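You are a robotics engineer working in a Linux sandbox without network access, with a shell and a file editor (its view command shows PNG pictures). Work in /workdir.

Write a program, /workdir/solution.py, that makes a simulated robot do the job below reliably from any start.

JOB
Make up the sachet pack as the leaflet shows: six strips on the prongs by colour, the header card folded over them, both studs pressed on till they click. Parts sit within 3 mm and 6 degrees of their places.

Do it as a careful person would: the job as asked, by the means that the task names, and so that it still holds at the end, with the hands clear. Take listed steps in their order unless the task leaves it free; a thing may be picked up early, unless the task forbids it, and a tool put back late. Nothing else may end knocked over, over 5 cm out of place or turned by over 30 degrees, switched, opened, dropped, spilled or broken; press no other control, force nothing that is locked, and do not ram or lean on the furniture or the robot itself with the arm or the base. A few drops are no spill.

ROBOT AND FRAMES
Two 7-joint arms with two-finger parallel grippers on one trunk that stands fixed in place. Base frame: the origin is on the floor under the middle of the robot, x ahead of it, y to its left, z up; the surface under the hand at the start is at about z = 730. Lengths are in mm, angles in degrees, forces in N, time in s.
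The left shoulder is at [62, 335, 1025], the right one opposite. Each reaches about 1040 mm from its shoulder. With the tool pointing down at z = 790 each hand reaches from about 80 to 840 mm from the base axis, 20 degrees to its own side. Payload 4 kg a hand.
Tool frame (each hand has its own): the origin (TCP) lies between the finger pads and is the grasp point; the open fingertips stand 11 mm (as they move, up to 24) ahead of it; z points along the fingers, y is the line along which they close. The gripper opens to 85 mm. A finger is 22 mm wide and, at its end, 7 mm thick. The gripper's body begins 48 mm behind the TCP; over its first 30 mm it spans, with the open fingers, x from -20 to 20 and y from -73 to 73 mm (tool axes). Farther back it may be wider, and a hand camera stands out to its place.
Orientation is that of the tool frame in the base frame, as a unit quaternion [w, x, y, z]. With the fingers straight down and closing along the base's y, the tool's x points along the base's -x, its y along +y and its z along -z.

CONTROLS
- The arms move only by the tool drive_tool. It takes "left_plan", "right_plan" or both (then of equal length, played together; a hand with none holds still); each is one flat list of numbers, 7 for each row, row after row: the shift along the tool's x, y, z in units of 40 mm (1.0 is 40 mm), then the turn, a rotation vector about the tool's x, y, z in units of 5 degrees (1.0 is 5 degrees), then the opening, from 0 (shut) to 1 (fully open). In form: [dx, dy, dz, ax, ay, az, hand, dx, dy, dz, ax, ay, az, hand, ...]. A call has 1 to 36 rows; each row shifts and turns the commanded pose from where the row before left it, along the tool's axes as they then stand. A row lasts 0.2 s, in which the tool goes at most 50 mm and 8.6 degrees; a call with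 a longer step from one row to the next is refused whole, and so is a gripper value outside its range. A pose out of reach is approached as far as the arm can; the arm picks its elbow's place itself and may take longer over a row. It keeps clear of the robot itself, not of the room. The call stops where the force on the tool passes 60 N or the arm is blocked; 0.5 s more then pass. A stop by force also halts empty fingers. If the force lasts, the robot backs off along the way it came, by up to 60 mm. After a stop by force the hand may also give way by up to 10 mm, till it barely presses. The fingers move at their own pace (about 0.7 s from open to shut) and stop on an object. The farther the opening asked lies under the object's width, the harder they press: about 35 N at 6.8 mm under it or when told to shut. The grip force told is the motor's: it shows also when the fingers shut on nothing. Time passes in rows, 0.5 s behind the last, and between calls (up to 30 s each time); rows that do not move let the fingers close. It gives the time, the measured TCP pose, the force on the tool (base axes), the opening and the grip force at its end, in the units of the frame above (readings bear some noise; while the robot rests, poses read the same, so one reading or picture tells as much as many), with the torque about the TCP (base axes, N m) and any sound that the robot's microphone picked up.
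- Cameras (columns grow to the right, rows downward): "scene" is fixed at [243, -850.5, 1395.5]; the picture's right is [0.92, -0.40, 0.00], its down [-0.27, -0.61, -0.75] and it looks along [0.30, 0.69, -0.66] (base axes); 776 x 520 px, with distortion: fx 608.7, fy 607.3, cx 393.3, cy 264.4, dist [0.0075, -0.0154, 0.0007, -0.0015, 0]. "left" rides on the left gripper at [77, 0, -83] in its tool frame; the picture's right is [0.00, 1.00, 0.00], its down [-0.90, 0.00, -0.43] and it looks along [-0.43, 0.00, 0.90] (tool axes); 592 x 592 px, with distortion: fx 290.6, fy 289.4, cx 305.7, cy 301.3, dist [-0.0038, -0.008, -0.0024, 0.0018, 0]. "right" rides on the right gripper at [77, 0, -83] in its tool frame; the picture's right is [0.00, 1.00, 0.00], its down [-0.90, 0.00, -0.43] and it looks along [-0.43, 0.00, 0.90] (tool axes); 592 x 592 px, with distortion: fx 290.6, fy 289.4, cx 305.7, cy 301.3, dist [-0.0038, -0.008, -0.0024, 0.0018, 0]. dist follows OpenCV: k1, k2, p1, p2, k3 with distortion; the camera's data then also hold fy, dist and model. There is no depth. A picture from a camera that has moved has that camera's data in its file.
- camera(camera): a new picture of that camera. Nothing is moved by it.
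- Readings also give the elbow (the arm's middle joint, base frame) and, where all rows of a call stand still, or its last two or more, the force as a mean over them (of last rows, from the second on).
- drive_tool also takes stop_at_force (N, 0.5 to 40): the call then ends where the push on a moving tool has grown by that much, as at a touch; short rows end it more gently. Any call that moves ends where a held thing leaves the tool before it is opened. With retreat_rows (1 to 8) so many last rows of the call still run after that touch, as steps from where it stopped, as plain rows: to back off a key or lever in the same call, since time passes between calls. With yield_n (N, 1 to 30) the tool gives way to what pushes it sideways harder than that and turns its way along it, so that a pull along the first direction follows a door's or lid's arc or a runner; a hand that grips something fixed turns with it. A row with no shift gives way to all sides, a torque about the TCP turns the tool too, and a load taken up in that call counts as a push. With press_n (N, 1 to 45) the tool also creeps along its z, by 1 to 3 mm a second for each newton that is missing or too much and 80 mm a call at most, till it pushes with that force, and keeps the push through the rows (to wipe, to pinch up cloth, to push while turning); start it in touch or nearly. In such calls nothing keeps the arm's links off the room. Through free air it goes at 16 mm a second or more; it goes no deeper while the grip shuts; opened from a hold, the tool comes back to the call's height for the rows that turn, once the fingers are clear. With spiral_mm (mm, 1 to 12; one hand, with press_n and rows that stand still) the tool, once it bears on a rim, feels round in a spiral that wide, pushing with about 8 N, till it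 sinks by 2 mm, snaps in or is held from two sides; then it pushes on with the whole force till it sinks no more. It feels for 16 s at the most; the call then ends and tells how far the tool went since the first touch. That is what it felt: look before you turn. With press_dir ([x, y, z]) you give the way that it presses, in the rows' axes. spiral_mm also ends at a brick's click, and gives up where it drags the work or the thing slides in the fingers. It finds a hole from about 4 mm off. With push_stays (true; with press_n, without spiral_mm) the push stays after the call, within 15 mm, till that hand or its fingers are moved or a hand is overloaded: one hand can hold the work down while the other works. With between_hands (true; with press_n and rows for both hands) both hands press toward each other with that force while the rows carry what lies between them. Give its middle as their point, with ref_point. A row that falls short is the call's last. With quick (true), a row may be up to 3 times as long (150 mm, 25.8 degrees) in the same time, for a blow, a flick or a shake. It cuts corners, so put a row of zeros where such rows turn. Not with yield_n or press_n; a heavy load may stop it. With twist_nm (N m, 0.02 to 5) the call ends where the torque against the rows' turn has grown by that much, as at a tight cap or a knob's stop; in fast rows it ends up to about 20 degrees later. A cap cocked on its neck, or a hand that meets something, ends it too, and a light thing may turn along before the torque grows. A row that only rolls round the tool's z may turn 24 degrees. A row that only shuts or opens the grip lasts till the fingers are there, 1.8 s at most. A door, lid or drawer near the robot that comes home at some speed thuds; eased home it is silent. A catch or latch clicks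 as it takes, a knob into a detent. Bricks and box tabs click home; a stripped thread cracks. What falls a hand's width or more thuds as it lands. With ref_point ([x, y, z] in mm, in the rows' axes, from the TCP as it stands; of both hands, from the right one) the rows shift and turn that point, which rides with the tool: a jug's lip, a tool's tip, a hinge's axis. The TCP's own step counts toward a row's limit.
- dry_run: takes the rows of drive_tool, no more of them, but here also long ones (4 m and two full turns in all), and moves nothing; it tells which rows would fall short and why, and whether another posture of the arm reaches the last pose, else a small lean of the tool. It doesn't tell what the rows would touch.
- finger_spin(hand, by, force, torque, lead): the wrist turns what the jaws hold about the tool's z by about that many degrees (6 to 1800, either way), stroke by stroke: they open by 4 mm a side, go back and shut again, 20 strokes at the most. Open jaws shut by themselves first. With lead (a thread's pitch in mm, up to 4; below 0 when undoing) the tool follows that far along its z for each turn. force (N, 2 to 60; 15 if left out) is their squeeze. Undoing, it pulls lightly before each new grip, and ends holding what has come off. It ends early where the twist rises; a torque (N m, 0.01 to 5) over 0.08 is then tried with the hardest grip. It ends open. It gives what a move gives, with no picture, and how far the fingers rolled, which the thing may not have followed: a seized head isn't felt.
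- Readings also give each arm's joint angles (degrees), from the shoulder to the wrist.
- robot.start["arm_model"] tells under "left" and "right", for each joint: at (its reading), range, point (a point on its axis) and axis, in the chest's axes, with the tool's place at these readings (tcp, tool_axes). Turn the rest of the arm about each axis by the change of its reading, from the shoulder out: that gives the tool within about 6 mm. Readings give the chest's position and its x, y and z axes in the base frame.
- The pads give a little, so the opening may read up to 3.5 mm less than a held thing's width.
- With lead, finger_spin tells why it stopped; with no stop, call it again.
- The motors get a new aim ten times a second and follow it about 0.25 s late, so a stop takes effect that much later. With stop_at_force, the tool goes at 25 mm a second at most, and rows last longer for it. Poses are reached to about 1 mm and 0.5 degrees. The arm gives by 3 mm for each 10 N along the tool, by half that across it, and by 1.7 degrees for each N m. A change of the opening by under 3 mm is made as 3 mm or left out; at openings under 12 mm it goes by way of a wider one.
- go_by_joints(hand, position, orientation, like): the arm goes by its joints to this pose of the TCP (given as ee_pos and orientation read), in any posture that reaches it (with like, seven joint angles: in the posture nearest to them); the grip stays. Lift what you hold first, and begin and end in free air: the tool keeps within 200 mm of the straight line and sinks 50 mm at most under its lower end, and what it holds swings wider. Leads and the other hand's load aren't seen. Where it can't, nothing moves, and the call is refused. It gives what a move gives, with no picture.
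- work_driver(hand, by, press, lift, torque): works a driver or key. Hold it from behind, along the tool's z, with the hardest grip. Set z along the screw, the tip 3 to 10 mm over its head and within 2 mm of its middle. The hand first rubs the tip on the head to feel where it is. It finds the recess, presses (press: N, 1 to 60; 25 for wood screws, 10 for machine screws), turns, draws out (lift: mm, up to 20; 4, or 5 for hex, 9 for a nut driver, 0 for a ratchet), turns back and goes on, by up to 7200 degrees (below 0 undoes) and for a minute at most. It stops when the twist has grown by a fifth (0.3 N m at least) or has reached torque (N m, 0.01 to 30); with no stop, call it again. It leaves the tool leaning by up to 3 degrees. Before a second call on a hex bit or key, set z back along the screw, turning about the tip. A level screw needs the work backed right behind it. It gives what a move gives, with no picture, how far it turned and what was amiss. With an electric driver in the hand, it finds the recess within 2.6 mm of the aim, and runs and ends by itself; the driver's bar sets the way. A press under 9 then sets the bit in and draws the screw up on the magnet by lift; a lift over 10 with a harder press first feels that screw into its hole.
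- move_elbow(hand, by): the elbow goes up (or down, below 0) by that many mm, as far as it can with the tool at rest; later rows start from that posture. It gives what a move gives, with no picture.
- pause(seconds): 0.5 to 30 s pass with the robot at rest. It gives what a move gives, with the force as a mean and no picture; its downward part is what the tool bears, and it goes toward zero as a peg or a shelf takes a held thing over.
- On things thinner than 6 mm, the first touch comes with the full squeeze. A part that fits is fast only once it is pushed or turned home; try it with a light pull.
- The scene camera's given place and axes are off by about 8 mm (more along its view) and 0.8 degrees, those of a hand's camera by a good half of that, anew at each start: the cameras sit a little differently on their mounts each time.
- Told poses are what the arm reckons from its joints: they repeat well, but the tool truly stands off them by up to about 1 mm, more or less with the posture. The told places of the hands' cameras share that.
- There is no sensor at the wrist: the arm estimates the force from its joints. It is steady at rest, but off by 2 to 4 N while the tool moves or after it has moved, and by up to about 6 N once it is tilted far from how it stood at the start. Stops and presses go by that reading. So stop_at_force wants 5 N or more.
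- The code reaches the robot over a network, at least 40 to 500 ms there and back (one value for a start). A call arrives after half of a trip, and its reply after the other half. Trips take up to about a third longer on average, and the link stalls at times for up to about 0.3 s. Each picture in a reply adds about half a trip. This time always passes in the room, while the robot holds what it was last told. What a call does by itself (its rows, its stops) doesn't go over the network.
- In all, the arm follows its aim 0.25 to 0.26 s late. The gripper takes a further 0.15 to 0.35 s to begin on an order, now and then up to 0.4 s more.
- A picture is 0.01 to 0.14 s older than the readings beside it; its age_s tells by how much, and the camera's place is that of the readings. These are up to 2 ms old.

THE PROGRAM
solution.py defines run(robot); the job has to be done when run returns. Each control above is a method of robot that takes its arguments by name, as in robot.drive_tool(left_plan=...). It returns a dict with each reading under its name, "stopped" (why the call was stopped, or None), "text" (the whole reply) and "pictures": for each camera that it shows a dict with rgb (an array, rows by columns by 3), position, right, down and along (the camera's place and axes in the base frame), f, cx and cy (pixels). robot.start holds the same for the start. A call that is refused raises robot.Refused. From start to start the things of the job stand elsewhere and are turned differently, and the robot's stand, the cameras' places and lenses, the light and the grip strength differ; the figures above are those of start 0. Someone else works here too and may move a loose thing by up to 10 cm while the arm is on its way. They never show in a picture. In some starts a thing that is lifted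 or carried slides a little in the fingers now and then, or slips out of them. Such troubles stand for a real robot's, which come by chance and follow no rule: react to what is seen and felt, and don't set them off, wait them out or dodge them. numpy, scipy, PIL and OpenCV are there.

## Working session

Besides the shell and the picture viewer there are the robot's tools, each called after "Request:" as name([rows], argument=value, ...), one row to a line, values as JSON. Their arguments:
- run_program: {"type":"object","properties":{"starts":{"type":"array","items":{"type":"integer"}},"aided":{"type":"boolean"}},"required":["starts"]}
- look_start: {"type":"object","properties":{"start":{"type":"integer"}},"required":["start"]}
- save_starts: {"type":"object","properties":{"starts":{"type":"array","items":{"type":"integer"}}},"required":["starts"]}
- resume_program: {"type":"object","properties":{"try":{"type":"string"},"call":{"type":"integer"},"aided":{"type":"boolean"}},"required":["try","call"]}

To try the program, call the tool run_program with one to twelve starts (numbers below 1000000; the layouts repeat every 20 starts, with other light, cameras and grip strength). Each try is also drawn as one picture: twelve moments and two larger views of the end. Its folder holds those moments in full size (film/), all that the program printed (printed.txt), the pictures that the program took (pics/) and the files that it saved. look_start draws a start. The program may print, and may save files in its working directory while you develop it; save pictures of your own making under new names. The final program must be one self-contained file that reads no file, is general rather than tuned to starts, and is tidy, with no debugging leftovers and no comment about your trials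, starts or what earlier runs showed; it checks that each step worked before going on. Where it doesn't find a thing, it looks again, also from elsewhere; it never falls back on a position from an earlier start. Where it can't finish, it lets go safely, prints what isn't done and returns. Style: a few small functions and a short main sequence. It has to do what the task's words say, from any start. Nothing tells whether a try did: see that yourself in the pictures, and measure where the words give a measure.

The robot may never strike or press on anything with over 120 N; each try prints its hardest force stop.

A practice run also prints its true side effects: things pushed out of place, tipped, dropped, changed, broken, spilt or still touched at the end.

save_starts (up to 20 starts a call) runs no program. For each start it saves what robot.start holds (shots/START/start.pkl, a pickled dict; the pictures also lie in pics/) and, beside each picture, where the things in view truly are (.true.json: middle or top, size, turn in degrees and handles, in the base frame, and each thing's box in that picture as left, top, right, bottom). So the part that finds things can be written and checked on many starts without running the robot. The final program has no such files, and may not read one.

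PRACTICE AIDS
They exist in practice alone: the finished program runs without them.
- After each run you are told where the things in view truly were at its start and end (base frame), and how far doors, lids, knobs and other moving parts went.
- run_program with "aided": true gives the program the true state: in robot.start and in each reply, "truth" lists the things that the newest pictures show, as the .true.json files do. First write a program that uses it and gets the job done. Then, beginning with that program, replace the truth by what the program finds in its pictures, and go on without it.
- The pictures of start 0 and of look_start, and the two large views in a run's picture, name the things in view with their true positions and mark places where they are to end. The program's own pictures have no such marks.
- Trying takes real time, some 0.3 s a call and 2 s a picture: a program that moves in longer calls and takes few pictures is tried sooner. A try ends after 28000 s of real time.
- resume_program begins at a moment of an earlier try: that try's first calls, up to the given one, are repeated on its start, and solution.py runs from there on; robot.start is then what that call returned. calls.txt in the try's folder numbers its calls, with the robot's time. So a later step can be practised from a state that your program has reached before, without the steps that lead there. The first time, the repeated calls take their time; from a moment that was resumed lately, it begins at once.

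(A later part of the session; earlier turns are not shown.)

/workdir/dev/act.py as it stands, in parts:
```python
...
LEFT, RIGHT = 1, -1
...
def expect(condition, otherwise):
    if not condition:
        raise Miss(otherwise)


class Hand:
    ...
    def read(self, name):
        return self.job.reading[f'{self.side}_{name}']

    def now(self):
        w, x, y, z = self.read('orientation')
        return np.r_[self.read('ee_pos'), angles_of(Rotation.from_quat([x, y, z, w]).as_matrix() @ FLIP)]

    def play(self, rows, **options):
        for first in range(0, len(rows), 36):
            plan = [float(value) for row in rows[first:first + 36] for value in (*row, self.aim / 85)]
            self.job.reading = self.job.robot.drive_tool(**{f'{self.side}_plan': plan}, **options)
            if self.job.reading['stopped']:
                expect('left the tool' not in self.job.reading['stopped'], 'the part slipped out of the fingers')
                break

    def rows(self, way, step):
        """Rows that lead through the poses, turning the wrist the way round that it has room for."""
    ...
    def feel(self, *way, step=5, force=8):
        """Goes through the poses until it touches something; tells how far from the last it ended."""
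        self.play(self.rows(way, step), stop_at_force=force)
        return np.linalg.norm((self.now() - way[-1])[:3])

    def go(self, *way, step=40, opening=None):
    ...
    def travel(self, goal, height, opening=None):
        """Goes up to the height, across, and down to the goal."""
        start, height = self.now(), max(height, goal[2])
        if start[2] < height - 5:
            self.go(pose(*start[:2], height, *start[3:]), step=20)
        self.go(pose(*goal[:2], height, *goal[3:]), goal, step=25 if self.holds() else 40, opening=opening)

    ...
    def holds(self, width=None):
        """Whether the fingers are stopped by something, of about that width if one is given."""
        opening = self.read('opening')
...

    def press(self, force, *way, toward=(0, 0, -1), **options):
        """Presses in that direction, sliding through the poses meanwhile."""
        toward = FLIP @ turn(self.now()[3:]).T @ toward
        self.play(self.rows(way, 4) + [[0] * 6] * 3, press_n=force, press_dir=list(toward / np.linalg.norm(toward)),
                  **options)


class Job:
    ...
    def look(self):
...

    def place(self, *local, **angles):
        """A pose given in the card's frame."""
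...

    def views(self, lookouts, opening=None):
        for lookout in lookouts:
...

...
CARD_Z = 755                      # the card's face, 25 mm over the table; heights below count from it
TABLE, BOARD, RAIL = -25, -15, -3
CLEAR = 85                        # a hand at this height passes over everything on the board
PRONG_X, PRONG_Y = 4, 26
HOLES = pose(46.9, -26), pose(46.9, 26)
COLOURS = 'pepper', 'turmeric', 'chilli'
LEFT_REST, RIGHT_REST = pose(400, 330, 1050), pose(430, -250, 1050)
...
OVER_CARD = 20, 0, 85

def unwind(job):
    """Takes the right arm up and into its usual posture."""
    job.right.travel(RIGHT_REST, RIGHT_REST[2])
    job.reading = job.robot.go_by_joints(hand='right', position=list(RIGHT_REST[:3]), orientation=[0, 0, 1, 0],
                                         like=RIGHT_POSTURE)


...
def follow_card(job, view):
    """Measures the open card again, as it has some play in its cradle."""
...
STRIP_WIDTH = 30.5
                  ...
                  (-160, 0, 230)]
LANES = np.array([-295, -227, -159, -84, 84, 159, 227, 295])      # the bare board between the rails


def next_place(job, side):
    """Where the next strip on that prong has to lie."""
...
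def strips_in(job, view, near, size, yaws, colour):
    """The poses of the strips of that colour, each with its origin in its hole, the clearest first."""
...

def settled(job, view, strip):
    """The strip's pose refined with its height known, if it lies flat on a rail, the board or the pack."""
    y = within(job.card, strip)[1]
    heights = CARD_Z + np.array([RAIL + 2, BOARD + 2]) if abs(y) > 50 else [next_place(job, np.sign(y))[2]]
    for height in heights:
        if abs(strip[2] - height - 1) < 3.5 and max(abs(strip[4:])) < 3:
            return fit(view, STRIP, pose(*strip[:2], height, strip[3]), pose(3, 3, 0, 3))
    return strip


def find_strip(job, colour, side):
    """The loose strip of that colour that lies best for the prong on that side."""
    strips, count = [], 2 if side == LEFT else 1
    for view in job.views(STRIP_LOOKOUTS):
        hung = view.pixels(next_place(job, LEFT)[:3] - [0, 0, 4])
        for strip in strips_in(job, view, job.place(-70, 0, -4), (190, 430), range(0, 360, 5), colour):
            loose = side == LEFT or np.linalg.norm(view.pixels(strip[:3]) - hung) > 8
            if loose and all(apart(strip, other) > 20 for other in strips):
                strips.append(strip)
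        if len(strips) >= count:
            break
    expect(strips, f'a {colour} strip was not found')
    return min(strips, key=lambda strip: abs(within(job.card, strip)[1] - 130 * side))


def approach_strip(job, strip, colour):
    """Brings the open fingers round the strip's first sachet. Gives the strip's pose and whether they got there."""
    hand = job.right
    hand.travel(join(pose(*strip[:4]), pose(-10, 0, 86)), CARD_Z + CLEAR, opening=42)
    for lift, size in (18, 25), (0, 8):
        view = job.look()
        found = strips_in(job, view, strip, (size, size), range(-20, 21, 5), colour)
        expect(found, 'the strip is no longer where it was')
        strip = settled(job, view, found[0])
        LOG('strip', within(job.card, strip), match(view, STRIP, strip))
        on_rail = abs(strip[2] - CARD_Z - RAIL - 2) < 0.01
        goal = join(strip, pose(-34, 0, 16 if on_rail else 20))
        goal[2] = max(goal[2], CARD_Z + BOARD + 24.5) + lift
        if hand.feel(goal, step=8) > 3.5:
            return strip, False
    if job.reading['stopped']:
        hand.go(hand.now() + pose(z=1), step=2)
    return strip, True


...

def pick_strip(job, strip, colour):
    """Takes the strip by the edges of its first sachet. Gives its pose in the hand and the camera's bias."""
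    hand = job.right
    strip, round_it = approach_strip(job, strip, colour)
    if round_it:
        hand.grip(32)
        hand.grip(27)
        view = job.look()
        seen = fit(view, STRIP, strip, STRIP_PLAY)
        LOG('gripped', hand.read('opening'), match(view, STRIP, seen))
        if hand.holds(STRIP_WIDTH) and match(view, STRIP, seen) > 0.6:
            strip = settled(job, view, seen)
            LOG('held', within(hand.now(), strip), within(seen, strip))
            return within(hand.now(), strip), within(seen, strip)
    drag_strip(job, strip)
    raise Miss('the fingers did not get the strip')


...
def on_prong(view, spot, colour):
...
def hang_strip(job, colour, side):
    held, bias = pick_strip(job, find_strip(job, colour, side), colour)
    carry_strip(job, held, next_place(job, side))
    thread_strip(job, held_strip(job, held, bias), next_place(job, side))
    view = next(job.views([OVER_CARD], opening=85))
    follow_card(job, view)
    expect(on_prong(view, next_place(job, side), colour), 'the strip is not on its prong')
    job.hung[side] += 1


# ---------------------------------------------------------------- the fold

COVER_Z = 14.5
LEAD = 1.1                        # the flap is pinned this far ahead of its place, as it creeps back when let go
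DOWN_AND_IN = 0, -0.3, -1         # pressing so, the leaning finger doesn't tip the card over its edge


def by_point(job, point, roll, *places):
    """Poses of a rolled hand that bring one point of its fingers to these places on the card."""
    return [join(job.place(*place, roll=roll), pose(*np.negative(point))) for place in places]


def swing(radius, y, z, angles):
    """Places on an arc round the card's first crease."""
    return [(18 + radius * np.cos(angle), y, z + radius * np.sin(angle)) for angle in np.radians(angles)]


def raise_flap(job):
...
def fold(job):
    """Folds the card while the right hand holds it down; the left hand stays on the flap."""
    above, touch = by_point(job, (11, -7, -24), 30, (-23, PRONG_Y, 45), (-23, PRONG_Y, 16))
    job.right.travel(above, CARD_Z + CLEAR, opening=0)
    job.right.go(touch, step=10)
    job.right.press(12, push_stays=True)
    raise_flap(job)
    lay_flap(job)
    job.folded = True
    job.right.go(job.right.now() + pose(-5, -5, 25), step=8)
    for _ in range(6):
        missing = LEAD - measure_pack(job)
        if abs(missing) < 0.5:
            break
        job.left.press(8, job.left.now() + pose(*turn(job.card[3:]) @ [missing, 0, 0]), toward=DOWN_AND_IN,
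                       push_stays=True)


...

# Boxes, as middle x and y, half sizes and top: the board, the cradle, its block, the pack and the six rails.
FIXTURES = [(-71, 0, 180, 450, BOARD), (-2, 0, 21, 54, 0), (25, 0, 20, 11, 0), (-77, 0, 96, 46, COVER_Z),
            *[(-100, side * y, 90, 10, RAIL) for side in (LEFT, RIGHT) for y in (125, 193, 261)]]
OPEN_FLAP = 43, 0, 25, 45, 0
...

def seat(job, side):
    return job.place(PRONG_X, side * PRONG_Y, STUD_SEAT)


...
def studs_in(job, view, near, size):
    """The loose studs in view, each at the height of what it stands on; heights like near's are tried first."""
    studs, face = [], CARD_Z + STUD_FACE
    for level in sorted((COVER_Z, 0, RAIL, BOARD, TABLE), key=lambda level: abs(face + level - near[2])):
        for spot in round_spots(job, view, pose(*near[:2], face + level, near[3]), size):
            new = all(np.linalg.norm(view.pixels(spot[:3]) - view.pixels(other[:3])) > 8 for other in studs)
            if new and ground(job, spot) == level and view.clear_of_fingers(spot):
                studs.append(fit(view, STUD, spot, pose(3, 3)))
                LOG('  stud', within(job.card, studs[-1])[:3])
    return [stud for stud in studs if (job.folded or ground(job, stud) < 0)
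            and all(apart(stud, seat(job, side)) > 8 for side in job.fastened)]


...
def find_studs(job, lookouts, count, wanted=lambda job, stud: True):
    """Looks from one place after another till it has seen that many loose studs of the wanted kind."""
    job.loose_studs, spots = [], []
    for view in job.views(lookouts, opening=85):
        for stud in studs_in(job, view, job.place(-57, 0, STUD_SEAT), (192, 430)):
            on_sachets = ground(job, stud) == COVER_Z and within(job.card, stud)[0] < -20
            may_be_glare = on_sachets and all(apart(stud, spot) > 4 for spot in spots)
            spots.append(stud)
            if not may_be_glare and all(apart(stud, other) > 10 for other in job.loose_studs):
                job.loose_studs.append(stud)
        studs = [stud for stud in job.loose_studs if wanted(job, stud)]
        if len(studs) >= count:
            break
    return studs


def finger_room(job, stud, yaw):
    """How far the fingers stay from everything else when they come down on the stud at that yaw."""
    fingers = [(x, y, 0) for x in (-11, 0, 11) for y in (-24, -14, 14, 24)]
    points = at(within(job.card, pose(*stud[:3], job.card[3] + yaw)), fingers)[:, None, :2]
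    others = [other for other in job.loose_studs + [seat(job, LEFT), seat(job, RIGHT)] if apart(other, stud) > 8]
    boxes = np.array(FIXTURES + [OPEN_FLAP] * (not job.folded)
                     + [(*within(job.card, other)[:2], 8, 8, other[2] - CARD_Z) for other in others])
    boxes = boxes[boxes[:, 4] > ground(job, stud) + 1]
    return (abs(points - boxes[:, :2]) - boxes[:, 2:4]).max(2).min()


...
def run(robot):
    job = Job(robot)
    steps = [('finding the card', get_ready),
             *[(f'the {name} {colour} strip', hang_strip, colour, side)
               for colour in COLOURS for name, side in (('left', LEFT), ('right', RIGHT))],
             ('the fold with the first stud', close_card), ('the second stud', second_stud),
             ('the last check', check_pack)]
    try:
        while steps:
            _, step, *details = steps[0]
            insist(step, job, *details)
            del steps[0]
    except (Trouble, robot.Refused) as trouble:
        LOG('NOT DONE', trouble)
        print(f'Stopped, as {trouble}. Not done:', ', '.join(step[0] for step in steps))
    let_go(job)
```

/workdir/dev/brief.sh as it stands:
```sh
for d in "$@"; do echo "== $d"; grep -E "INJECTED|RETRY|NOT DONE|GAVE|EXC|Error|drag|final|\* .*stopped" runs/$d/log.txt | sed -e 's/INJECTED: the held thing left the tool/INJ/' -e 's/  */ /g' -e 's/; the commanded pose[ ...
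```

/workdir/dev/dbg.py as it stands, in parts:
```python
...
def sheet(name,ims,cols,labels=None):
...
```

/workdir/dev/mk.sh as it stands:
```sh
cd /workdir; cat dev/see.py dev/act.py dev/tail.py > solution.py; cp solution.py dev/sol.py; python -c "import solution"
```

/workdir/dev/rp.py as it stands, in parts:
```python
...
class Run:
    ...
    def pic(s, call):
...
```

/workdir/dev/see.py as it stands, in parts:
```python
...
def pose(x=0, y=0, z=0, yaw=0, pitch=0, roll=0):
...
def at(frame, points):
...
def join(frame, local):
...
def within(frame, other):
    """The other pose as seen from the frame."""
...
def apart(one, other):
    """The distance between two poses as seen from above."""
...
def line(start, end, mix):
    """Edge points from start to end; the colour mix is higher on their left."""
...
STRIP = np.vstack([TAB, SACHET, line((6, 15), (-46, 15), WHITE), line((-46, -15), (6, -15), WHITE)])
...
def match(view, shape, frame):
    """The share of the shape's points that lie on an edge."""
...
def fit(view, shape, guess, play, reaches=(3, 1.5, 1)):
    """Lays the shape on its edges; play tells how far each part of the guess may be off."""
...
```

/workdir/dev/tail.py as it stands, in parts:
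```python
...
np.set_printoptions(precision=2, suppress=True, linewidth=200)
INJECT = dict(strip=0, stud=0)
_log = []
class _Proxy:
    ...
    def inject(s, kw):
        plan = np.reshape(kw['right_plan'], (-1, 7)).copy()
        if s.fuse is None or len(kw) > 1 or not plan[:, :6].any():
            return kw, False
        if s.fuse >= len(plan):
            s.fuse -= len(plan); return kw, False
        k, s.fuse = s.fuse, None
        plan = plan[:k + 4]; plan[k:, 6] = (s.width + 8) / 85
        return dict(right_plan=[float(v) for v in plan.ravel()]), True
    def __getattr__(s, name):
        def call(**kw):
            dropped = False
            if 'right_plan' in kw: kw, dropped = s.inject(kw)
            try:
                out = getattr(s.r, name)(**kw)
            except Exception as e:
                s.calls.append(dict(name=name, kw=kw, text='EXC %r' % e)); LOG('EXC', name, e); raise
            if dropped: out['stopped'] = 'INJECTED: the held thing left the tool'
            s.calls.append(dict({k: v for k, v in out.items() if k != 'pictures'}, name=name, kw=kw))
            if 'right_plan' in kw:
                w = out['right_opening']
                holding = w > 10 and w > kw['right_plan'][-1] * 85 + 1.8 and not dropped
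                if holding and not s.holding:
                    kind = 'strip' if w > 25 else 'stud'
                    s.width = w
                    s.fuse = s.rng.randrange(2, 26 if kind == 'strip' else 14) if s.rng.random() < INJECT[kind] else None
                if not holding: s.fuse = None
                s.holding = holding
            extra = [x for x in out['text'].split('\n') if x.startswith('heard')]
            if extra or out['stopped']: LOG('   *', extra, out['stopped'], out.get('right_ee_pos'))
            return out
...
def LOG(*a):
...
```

```bash
cd /workdir; sh dev/brief.sh 018_start42 018_start28 018_start21 018_start50; grep -E "strip|held|in hand|on prong|RETRY|gripped|\*" runs/018_start42/log.txt | cut -c1-170 | head -90
```

```text
== 018_start42
62 * [] stopped in row 7 : touch [447.6, -255.0, 781.0]
79 * ['heard: thud'] stopped in row 8 : the held thing left the tool [374.0, -204.1, 914.7]
89 * [] stopped in row 3 : touch [466.7, -161.8, 780.1]
93 * [] stopped in row 9 : touch [473.2, -162.3, 767.8]
93 drag [-3.51 68.11 12.8 3.63 0.23 0.12] [array([-3.51, 84. , 12.8 , 0. , 0. , 0. ]), array([40. , 84. , 12.8, 0. , 0. , 0. ])]
94 RETRY the fingers did not get the strip
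104 * [] stopped in row 3 : touch [500.0, -149.8, 778.8]
108 * [] stopped in row 9 : touch [505.0, -150.2, 767.8]
108 drag [28.32 80.13 12.8 0.99 -0.11 -0. ] [array([28.32, 84. , 12.8 , 0. , 0. , 0. ]), array([62. , 84. , 12.8, 0. , 0. , 0. ])]
109 RETRY the fingers did not get the strip
145 * ['heard: thud'] stopped in row 10 : the held thing left the tool [375.5, -256.1, 915.3]
155 * [] stopped in row 3 : touch [432.0, -292.2, 783.1]
159 * [] stopped in row 8 : touch [445.0, -288.7, 784.1]
159 drag [-32.01 -58.28 29.1 9.84 -0.1 -0.12] [array([-32.01, -84. , 29.1 , 0. , 0. , 0. ]), array([ 40. , -84. , 29.1, 0. , 0. , 0. ])]
160 RETRY the fingers did not get the strip
170 * [] stopped in row 3 : touch [429.2, -296.4, 772.7]
178 * [] stopped in row 9 : touch [440.4, -293.9, 780.4]
178 drag [-36.62 -63.47 25.4 12.6 -0.1 -0.13] [array([-36.62, -84. , 25.4 , 0. , 0. , 0. ]), array([ 40. , -84. , 25.4, 0. , 0. , 0. ])]
179 RETRY the fingers did not get the strip
315 final 1.45
== 018_start28
221 final 0.65
== 018_start21
101 * ['heard: thud'] stopped in row 4 : the held thing left the tool [414.5, -412.9, 914.8]
115 * [] stopped in row 3 : touch [500.4, -445.2, 770.6]
119 drag [ 27.63 -203.58 14. 13.62 0.46 0.05] [array([ 27.63, -227. , 14. , 0. , 0. , 0. ]), array([ 40., -227., 14., 0., 0., 0.])]
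120 RETRY the fingers did not get the strip
251 * [] stopped in row 5 : touch [535.6, -339.4, 770.8]
252 RETRY the stud has shifted in the fingers
277 final 1.12
== 018_start50
225 final -0.25
30 strip [ -6.63 124.88  -1.     0.05   0.     0.  ] 1.00
32 strip [ -6.23 124.92  -1.     0.17   0.     0.  ] 1.00
36 gripped 29.90 0.99
36 held [ 33.96  -0.54 -15.7   -0.1    0.     0.  ] [ 0.13  0.   -0.19  0.14  0.46  0.42]
40   in hand [ 33.64  -0.86 -14.78  -0.2   -0.16   0.28] 0.77
46 on prong [0.83 0.18 0.   0.2  0.   0.  ] 0.95 pepper
51 strip [  -5.72 -193.22   -1.      0.23    0.      0.  ] 1.00
53 strip [  -5.65 -193.22   -1.      0.29    0.      0.  ] 0.99
57 gripped 29.90 0.99
57 held [ 33.67  -0.35 -16.03   0.54   0.23  -0.34] [-0.16  0.    0.11  0.03  0.35 -0.06]
61   in hand [ 33.42  -0.18 -14.97   0.61   0.26  -0.38] 0.77
62    * [] stopped in row 7 (right hand): the force on the tool changed by as much as was asked; the commanded pose now lies on the row's line, as far along as the tool g
66 on prong [ 0.89  0.66  0.   -0.47  0.    0.  ] 0.95 pepper
71 strip [ -6.15 193.    -1.    -0.17   0.     0.  ] 1.00
73 strip [ -6.03 192.82  -1.    -0.04   0.     0.  ] 1.00
77 gripped 29.90 0.99
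77 held [ 34.18  -0.83 -15.77  -0.65   0.46  -0.  ] [ 0.26  0.02 -0.32  0.01  0.61  0.24]
79    * ['heard: thud'] stopped in row 8 (right hand): the held thing left the tool; the commanded pose is now the measured one [374.0, -204.1, 914.7]
79 RETRY the part slipped out of the fingers
86 strip [ 24.06  70.46 -13.     3.79   0.     0.  ] 1.00
88 strip [ 24.09  70.3  -13.     3.77   0.     0.  ] 1.00
89    * [] stopped in row 3 (right hand): the force on the tool changed by as much as was asked; the commanded pose now lies on the row's line, as far along as the tool g
93    * [] stopped in row 9 (right hand): the force on the tool changed by as much as was asked; the commanded pose now lies on the row's line, as far along as the tool g
94 RETRY the fingers did not get the strip
101 strip [ 56.57  80.69 -13.     0.8    0.     0.  ] 1.00
103 strip [ 56.48  80.57 -13.     0.9    0.     0.  ] 1.00
104    * [] stopped in row 3 (right hand): the force on the tool changed by as much as was asked; the commanded pose now lies on the row's line, as far along as the tool 
108    * [] stopped in row 9 (right hand): the force on the tool changed by as much as was asked; the commanded pose now lies on the row's line, as far along as the tool 
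109 RETRY the fingers did not get the strip
116 strip [ 85.39  84.19 -13.     0.     0.     0.  ] 1.00
118 strip [ 85.58  83.86 -13.     0.08   0.     0.  ] 1.00
122 gripped 29.90 1.00
122 held [ 32.97  -0.91 -22.36  -0.64   0.46  -0.12] [ 0.48  0.03 -0.52 -0.08  0.28 -1.02]
126   in hand [ 32.76  -0.99 -21.28  -0.64   0.21  -0.72] 0.79
132 on prong [ 0.09 -0.08  0.    0.17  0.    0.  ] 0.97 turmeric
137 strip [  -6.91 -261.16   -1.     -0.1     0.      0.  ] 1.00
139 strip [  -6.74 -261.15   -1.     -0.02    0.      0.  ] 0.99
143 gripped 29.90 0.99
143 held [ 33.57  -0.91 -15.    -0.39  -0.34   0.12] [-0.2  -0.01  0.12 -0.09  0.68 -0.53]
145    * ['heard: thud'] stopped in row 10 (right hand): the held thing left the tool; the commanded pose is now the measured one [375.5, -256.1, 915.3]
145 RETRY the part slipped out of the fingers
152 strip [ -6.44 -54.13   9.08   9.61 -17.93  -1.05] 0.93
154 strip [ -7.   -54.36  10.53   9.68 -22.87   0.55] 0.91
155    * [] stopped in row 3 (right hand): the force on the tool changed by as much as was asked; the commanded pose now lies on the row's line, as far along as the tool 
159    * [] stopped in row 8 (right hand): the force on the tool changed by as much as was asked; the commanded pose now lies on the row's line, as far along as the tool 
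160 RETRY the fingers did not get the strip
167 strip [ -9.53 -56.92   6.    12.24 -16.07  -1.39] 0.97
169 strip [-10.34 -57.36   6.89  12.43 -19.58   0.05] 0.96
170    * [] stopped in row 3 (right hand): the force on the tool changed by as much as was asked; the commanded pose now lies on the row's line, as far along as the tool 
174 gripped 26.80 0.80
178    * [] stopped in row 9 (right hand): the force on the tool changed by as much as was asked; the commanded pose now lies on the row's line, as far along as the tool 
179 RETRY the fingers did not get the strip
186 strip [ -1.9  -70.25 -13.     6.94   0.     0.  ] 1.00
188 strip [ -2.02 -70.1  -13.     7.08   0.     0.  ] 1.00
192 gripped 29.90 1.00
192 held [ 33.79  -0.47 -22.69   0.5   -0.02   0.34] [ 0.48  0.01 -0.52  0.03  0.23 -0.09]
196   in hand [ 33.47  -0.59 -21.83   0.73   0.1    0.2 ] 0.70
204 on prong [ 0.93 -1.18  0.   -0.36  0.    0.  ] 0.88 turmeric
209 strip [ -7.52 260.36  -1.     0.19   0.     0.  ] 0.99
211 strip [ -7.79 260.34  -1.     0.2    0.     0.  ] 1.00
215 gripped 29.90 0.99
215 held [ 33.91  -0.68 -16.17  -0.52   0.12   0.34] [ 0.22  0.02 -0.28  0.07  0.63  0.39]
219   in hand [ 33.34  -0.81 -13.98  -0.27  -3.62   0.06] 0.77
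225 on prong [ 0.9   0.26  0.   -0.24  0.    0.  ] 0.86 chilli
230 strip [  -6.14 -126.67   -1.     -0.44    0.      0.  ] 1.00
232 strip [  -6.12 -126.77   -1.     -0.32    0.      0.  ] 1.00
236 gripped 29.90 0.99
236 held [ 33.66  -0.78 -16.43  -0.22   0.23  -0.  ] [ 0.34  0.02 -0.37 -0.07  0.46 -0.4 ]
240   in hand [ 32.13  -1.01 -12.59  -0.68  -7.83  -0.49] 0.76
246 on prong [ 0.5  -1.28  0.   -0.38  0.    0.  ] 0.85 chilli
285 held stud [ -0.76  -0.85 -17.3    0.     0.    -0.  ] [-0.57 -0.85  0.    0.    0.   -0.  ] 1.00
288    * ['heard: snap'] None [482.1, -256.3, 797.2]
307 held stud [  0.25  -0.68 -17.1    0.     0.     0.  ] [-0.03 -0.68 -0.    0.    0.    0.  ] 1.00
310    * ['heard: snap'] None [481.3, -203.1, 797.1]
```

```bash
cd /workdir; for s in 42 28 21 50; do echo == $s; grep -E " cover |pressed|final|held stud" runs/018_start$s/log.txt | cut -c1-120; done; cat > /tmp/a.py <<'E'
import sys; sys.path.insert(0,'/workdir/dev')
from rp import *
r=Run('018_start42')
cs=[c for c in r.cams if c in (150,165,184,204,225,246)]+[c for c in r.cams if c>246][:1]+[r.cams[-1]]
print(r.cams)
ims=[cv2.resize(r.pic(c)['rgb'][:400,100:500,::-1],(330,330)) for c in cs]
sheet('v/a.png',ims,4,cs)
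E
python /tmp/a.py
```

```text
== 42
267 cover -1.96 [-2.2  -0.98 14.5  -0.22  0.    0.  ] -0.24
270 cover 0.57 [ 0.94 -0.51 14.5  -0.12  0.    0.  ] 0.37
273 cover 1.17 [ 1.2   0.1  14.5  -0.02  0.    0.  ] 0.03
285 held stud [ -0.76  -0.85 -17.3    0.     0.    -0.  ] [-0.57 -0.85  0.    0.    0.   -0.  ] 1.00
288 pressed [ 0.17  0.02 -0.59  0.28  0.23 -0.11]
295 cover 1.71 [ 1.54  1.08 14.5   0.27  0.    0.  ] -0.17
307 held stud [  0.25  -0.68 -17.1    0.     0.     0.  ] [-0.03 -0.68 -0.    0.    0.    0.  ] 1.00
310 pressed [ 0.44  0.19 -0.49  0.01 -0.23 -0.46]
315 cover 1.45 [ 1.3  -0.03 14.5  -0.08  0.    0.  ] -0.15
315 final 1.45
== 28
172 cover -2.25 [-2.13 -0.85 14.5  -0.2   0.    0.  ] 0.12
175 cover 1.58 [ 1.53  0.2  14.5  -0.15  0.    0.  ] -0.06
187 held stud [  1.57  -0.29 -16.5   -0.     0.     0.  ] [ 1.06 -0.29  0.   -0.    0.    0.  ] 1.00
192 pressed [ 0.18 -0.38 -0.4   0.08  0.    0.  ]
199 cover 0.67 [ 0.61  1.18 14.5   0.2   0.    0.  ] -0.06
211 held stud [ -0.68  -0.2  -17.6    0.     0.    -0.  ] [-0.71 -0.2   0.    0.    0.   -0.  ] 1.00
216 pressed [ 0.55  0.12 -0.49  0.11  0.46  0.  ]
221 cover 0.65 [ 0.63 -0.05 14.5   0.08  0.    0.  ] -0.03
221 final 0.65
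== 21
208 cover -1.85 [-1.72 -0.51 14.5  -0.27  0.    0.  ] 0.14
211 cover 0.37 [ 0.15  0.13 14.5  -0.17  0.    0.  ] -0.22
214 cover 1.36 [ 1.52 -0.03 14.5  -0.    0.    0.  ] 0.15
226 held stud [ -0.4    0.45 -17.2    0.     0.    -0.  ] [-0.92  0.45  0.    0.    0.   -0.  ] 1.00
229 pressed [ 0.17 -0.33 -0.4   0.04 -0.12 -0.23]
237 cover 1.20 [ 0.84  1.11 14.5   0.21  0.    0.  ] -0.36
249 held stud [ -2.77   0.79 -17.7    0.     0.     0.  ] [-2.51  0.79 -0.01  0.    0.    0.  ] 1.00
257 cover 1.28 [ 1.42  0.16 14.5   0.06  0.    0.  ] 0.14
269 held stud [ -0.44   0.67 -17.4   -0.     0.     0.  ] [-0.27  0.67 -0.   -0.    0.    0.  ] 1.00
272 pressed [ 0.38 -0.1  -0.61 -0.35 -0.34 -0.23]
277 cover 1.12 [ 1.25 -0.11 14.5  -0.04  0.    0.  ] 0.12
277 final 1.12
== 50
170 cover -2.14 [-2.1  -0.74 14.5   0.11  0.    0.  ] 0.04
173 cover 1.65 [ 1.37  0.07 14.5  -0.13  0.    0.  ] -0.28
176 cover 1.85 [ 1.92 -0.09 14.5  -0.    0.    0.  ] 0.07
179 cover 1.88 [ 2.11 -0.11 14.5  -0.07  0.    0.  ] 0.23
182 cover 1.31 [ 0.76  0.09 14.5   0.06  0.    0.  ] -0.55
194 held stud [ -0.61  -0.49 -17.4   -0.     0.    -0.  ] [-0.4  -0.49  0.   -0.    0.   -0.  ] 1.00
198 pressed [ 0.73  0.22 -2.5   0.57 -0.46 -0.35]
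205 cover -0.20 [-0.11  1.28 14.5   0.28  0.    0.  ] 0.10
217 held stud [ -0.63  -0.6  -16.7    0.     0.    -0.  ] [-0.33 -0.6  -0.    0.    0.   -0.  ] 1.00
220 pressed [ 1.42  0.08 -3.3  -0.17 -0.11 -0.11]
225 cover -0.25 [ 0.02 -0.07 14.5  -0.25  0.    0.  ] 0.27
225 final -0.25
[6, 8, 10, 13, 16, 19, 22, 25, 28, 30, 32, 36, 40, 46, 49, 51, 53, 57, 61, 66, 69, 71, 73, 77, 84, 86, 88, 99, 101, 103, 114, 116, 118, 122, 126, 132, 135, 137, 139, 143, 150, 152, 154, 165, 167, 169, 174, 184, 186, 188, 192, 196, 204, 207, 209, 211, 215, 219, 225, 228, 230, 232, 236, 240, 246, 249, 267, 270, 273, 276, 278, 280, 285, 295, 298, 300, 302, 307, 315, 316]
```

View /workdir/v/a.png

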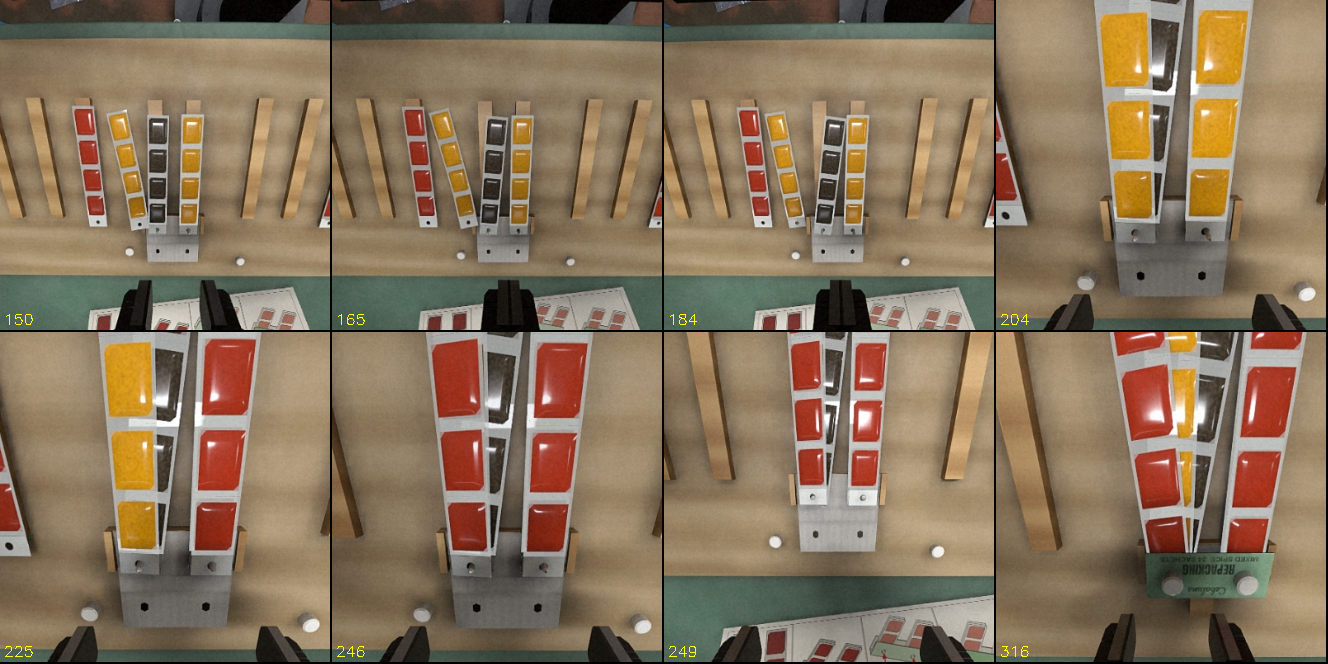

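```bash
cd /workdir; cp dev/act.py dev/act_v2.py; cp dev/see.py dev/see_v2.py; python - <<'E'
import re
s=open('dev/act.py').read()

# --- obstacles
s=s.replace('''def unwind(job):''','''def obstacles(job):
    """What stands on the table, as boxes: middle x and y, half sizes and top."""
    board, cradle, block = (-71, 0, 180, 450, BOARD), (-2, 0, 21, 54, 0), (25, 0, 20, 11, 0)
    boxes = [board, cradle, block, (0, 0, 19, 46, COVER_Z) if job.folded else (43, 0, 25, 45, 0)]
    for side, count in job.hung.items():
        wall, prong = (-2, side * 50, 17, 3, 3), (PRONG_X, side * PRONG_Y, 2, 2, 22)
        boxes += [(-100, side * y, 90, 10, RAIL) for y in RAILS] + [wall] + [prong] * (not job.folded)
        boxes += [(-76, side * PRONG_Y, 88, 15, 4 * count)] * (count > 0)
    return np.array(boxes)


def ground(job, frame, points=((0, 0, 0),)):
    """The height of the highest thing under each of the frame's points."""
    boxes, points = obstacles(job), at(within(job.card, frame), points)[:, None, :2]
    return np.where((abs(points - boxes[:, :2]) < boxes[:, 2:4]).all(2), boxes[:, 4], TABLE).max(1)


def unwind(job):''')
s=s.replace('''TABLE, BOARD, RAIL = -25, -15, -3
''','''TABLE, BOARD, RAIL, COVER_Z = -25, -15, -3, 14.5
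''').replace('''PRONG_X, PRONG_Y = 4, 26
''','''PRONG_X, PRONG_Y = 4, 26
RAILS = PRONG_Y, 125, 193, 261
''').replace('COVER_Z = 14.5\nLEAD = 1.1 ','LEAD = 0.5 ')

a=s.index('def settled('); b=s.index('def find_strip(')
s=s[:a]+'''def settled(job, view, strip):
    """The strip's pose refined with its height known, if it lies flat on what is under it."""
    height = CARD_Z + 2 + ground(job, strip, [(x, y, 0) for x in (-40, -15) for y in (-10, 0, 10)]).max()
    if abs(strip[2] - height - 1) < 3.5 and max(abs(strip[4:])) < 3:
        return fit(view, STRIP, pose(*strip[:2], height, strip[3]), pose(3, 3, 0, 3))
    return strip


'''+s[b:]

a=s.index('def approach_strip('); b=s.index('def pick_strip(')
s=s[:a]+'''def strip_grip(job, strip):
    """The deepest grip on the strip's first sachet that leaves the fingertips room, or None."""
    for height in 16, 19, 22.3:
        grip = join(strip, pose(GRIP_X, 0, height))
        if all(at(grip, FINGERTIPS)[:, 2] > CARD_Z + ground(job, grip, FINGERTIPS)):
            return grip
    return None


def approach_strip(job, strip, colour):
    """Brings the open fingers round the strip's first sachet. Gives the strip's pose and whether they got there."""
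    hand = job.right
    hand.travel(join(pose(*strip[:4]), pose(-10, 0, 86)), CARD_Z + CLEAR, opening=42)
    for lift, size in (18, 25), (0, 8):
        view = job.look()
        found = strips_in(job, view, strip, (size, size), range(-20, 21, 5), colour)
        expect(found, 'the strip is no longer where it was')
        strip = settled(job, view, found[0])
        grip = strip_grip(job, strip)
        LOG('strip', within(job.card, strip), match(view, STRIP, strip), None if grip is None else within(strip, grip)[2])
        if grip is None or hand.feel(grip + pose(z=lift), step=8) > 3.5:
            return strip, False
    if job.reading['stopped']:
        hand.go(hand.now() + pose(z=1), step=2)
    return strip, True


def way_out(strip):
    """How far behind its hole to press on a hemmed-in strip, and the poses to slide it through; in the card's frame."""
    x, y, _, yaw = strip[:4]
    if abs(y) < 12:
        return 108, [pose(x), pose(max(x + 10, 55))]
    if abs(y) < 40:
        return 68, [join(pose(x, y, 0, yaw), pose(-30))]
    lane, yaw = LANES[abs(LANES - y).argmin()], yaw - np.clip(yaw, -15, 15)
    return 68, [pose(x, lane, 0, yaw), pose(48 if abs(x - 48) > 8 else 70, lane, 0, yaw)]


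def drag_strip(job, strip):
    """Slides a strip that the fingers can't get round to a freer place, with a fingertip on one of its sachets."""
    hand, (behind, way) = job.right, way_out(within(job.card, strip))
    start = join(pose(*strip[:2], CARD_Z, strip[3]), pose(-behind))
    hand.travel(start + pose(z=60), CARD_Z + 60)
    hand.grip(0)
    hand.feel(start + pose(z=BOARD + 24), step=4, force=5)
    height = hand.now()[2] - CARD_Z
    LOG('drag', within(job.card, strip), behind, height, way[-1])
    hand.press(7, *[join(job.place(*spot), pose(-behind, 0, height)) for spot in way])


'''+s[b:]
s=s.replace('''LANES = np.array([-295, -227, -159, -84, 84, 159, 227, 295])      # the bare board between the rails
''','''LANES = np.array([-295, -227, -159, -86, 86, 159, 227, 295])      # the bare board between the rails
GRIP_X = -34
FINGERTIPS = [(x, side * y, -23) for x in range(-12, 13, 3) for y in range(13, 30, 2) for side in (LEFT, RIGHT)]
''')
s=s.replace('''    job.hung[side] += 1

''','''    job.hung[side] += 1


def straighten(job):
    """Shuts the fingers on the edges of each stack, which brings its strips into line."""
    hand = job.right
    for side in LEFT, RIGHT:
        grip = job.place(-38, side * PRONG_Y, 22)
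        hand.travel(grip + pose(z=28), CARD_Z + 60, opening=49)
        expect(hand.feel(grip) < 3, 'the fingers did not get round the strips')
        hand.grip(27)
        LOG('comb', hand.read('opening'), hand.read('force'))
        expect(hand.holds(STRIP_WIDTH), 'the strips did not come into line')
        hand.grip(40)
    view = next(job.views([OVER_CARD], opening=85))
    follow_card(job, view)
    expect(all(on_prong(view, next_place(job, side) - pose(z=4), COLOURS[count - 1])
               for side, count in job.hung.items()), 'a strip is not in its place')

''')

# --- studs on the shared obstacle model
a=s.index('# Boxes, as middle x'); b=s.index('def seat(')
s=s[:a].rstrip('\n')+'\n\n\n'+s[b:]
s=s.replace("for level in sorted((COVER_Z, 0, RAIL, BOARD, TABLE), key","for level in sorted((COVER_Z, STACK_Z, 0, RAIL, BOARD, TABLE), key")
s=s.replace("TABLE, BOARD, RAIL, COVER_Z = -25, -15, -3, 14.5","TABLE, BOARD, RAIL, STACK_Z, COVER_Z = -25, -15, -3, 12, 14.5")
s=s.replace("""            on_sachets = ground(job, stud) == COVER_Z and within(job.card, stud)[0] < -20
            may_be_glare = on_sachets and all(apart(stud, spot) > 4 for spot in spots)
""","""            may_be_glare = ground(job, stud) == STACK_Z and all(apart(stud, spot) > 4 for spot in spots)
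""")
s=s.replace("""    boxes = np.array(FIXTURES + [OPEN_FLAP] * (not job.folded)
                     + [(*within(job.card, other)[:2], 8, 8, other[2] - CARD_Z) for other in others])
""","""    boxes = np.array([*obstacles(job), *[(*within(job.card, other)[:2], 8, 8, other[2] - CARD_Z) for other in others]])
""")
s=s.replace('''    steps = [('finding the card', get_ready),
             *[(f'the {name} {colour} strip', hang_strip, colour, side)
               for colour in COLOURS for name, side in (('left', LEFT), ('right', RIGHT))],
             ('the fold with the first stud', close_card), ('the second stud', second_stud),
             ('the last check', check_pack)]
''','''    steps = [('finding the card', get_ready)]
    for colour in COLOURS:
        steps += [(f'the left {colour} strip', hang_strip, colour, LEFT),
                  (f'the right {colour} strip', hang_strip, colour, RIGHT), (f'lining up the {colour}', straighten)]
    steps += [('the fold with the first stud', close_card), ('the second stud', second_stud),
              ('the last check', check_pack)]
''')
s=s.replace("if abs(missing) < 0.5:","if abs(missing) < 0.4:")
s=s.replace("self.play(self.rows(way, 4) + [[0] * 6] * 3,","self.play(self.rows(way, 3) + [[0] * 6] * 3,")
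open('dev/act.py','w').write(s)

t=open('dev/tail.py').read()
t=t.replace("plan = plan[:k + 4]; plan[k:, 6] = (s.width + 8) / 85","plan = plan[:k + 3]; plan[k:, 6] = (s.width + 1.3) / 85")
t=t.replace("INJECT = dict(strip=0, stud=0)","INJECT = dict(strip=0.6, stud=0.5)")
t=t.replace("s.rng.randrange(2, 26 if kind == 'strip' else 14)","s.rng.randrange(2, 22 if kind == 'strip' else 14)")
open('dev/tail.py','w').write(t)
E
grep -n "ground(" dev/act.py; sh dev/mk.sh
```

```text
170:def ground(job, frame, points=((0, 0, 0),)):
297:    height = CARD_Z + 2 + ground(job, strip, [(x, y, 0) for x in (-40, -15) for y in (-10, 0, 10)]).max()
322:        if all(at(grip, FINGERTIPS)[:, 2] > CARD_Z + ground(job, grip, FINGERTIPS)):
560:            if new and ground(job, spot) == level and view.clear_of_fingers(spot):
563:    return [stud for stud in studs if (job.folded or ground(job, stud) < 0)
578:            may_be_glare = ground(job, stud) == STACK_Z and all(apart(stud, spot) > 4 for spot in spots)
594:    boxes = boxes[boxes[:, 4] > ground(job, stud) + 1]
```

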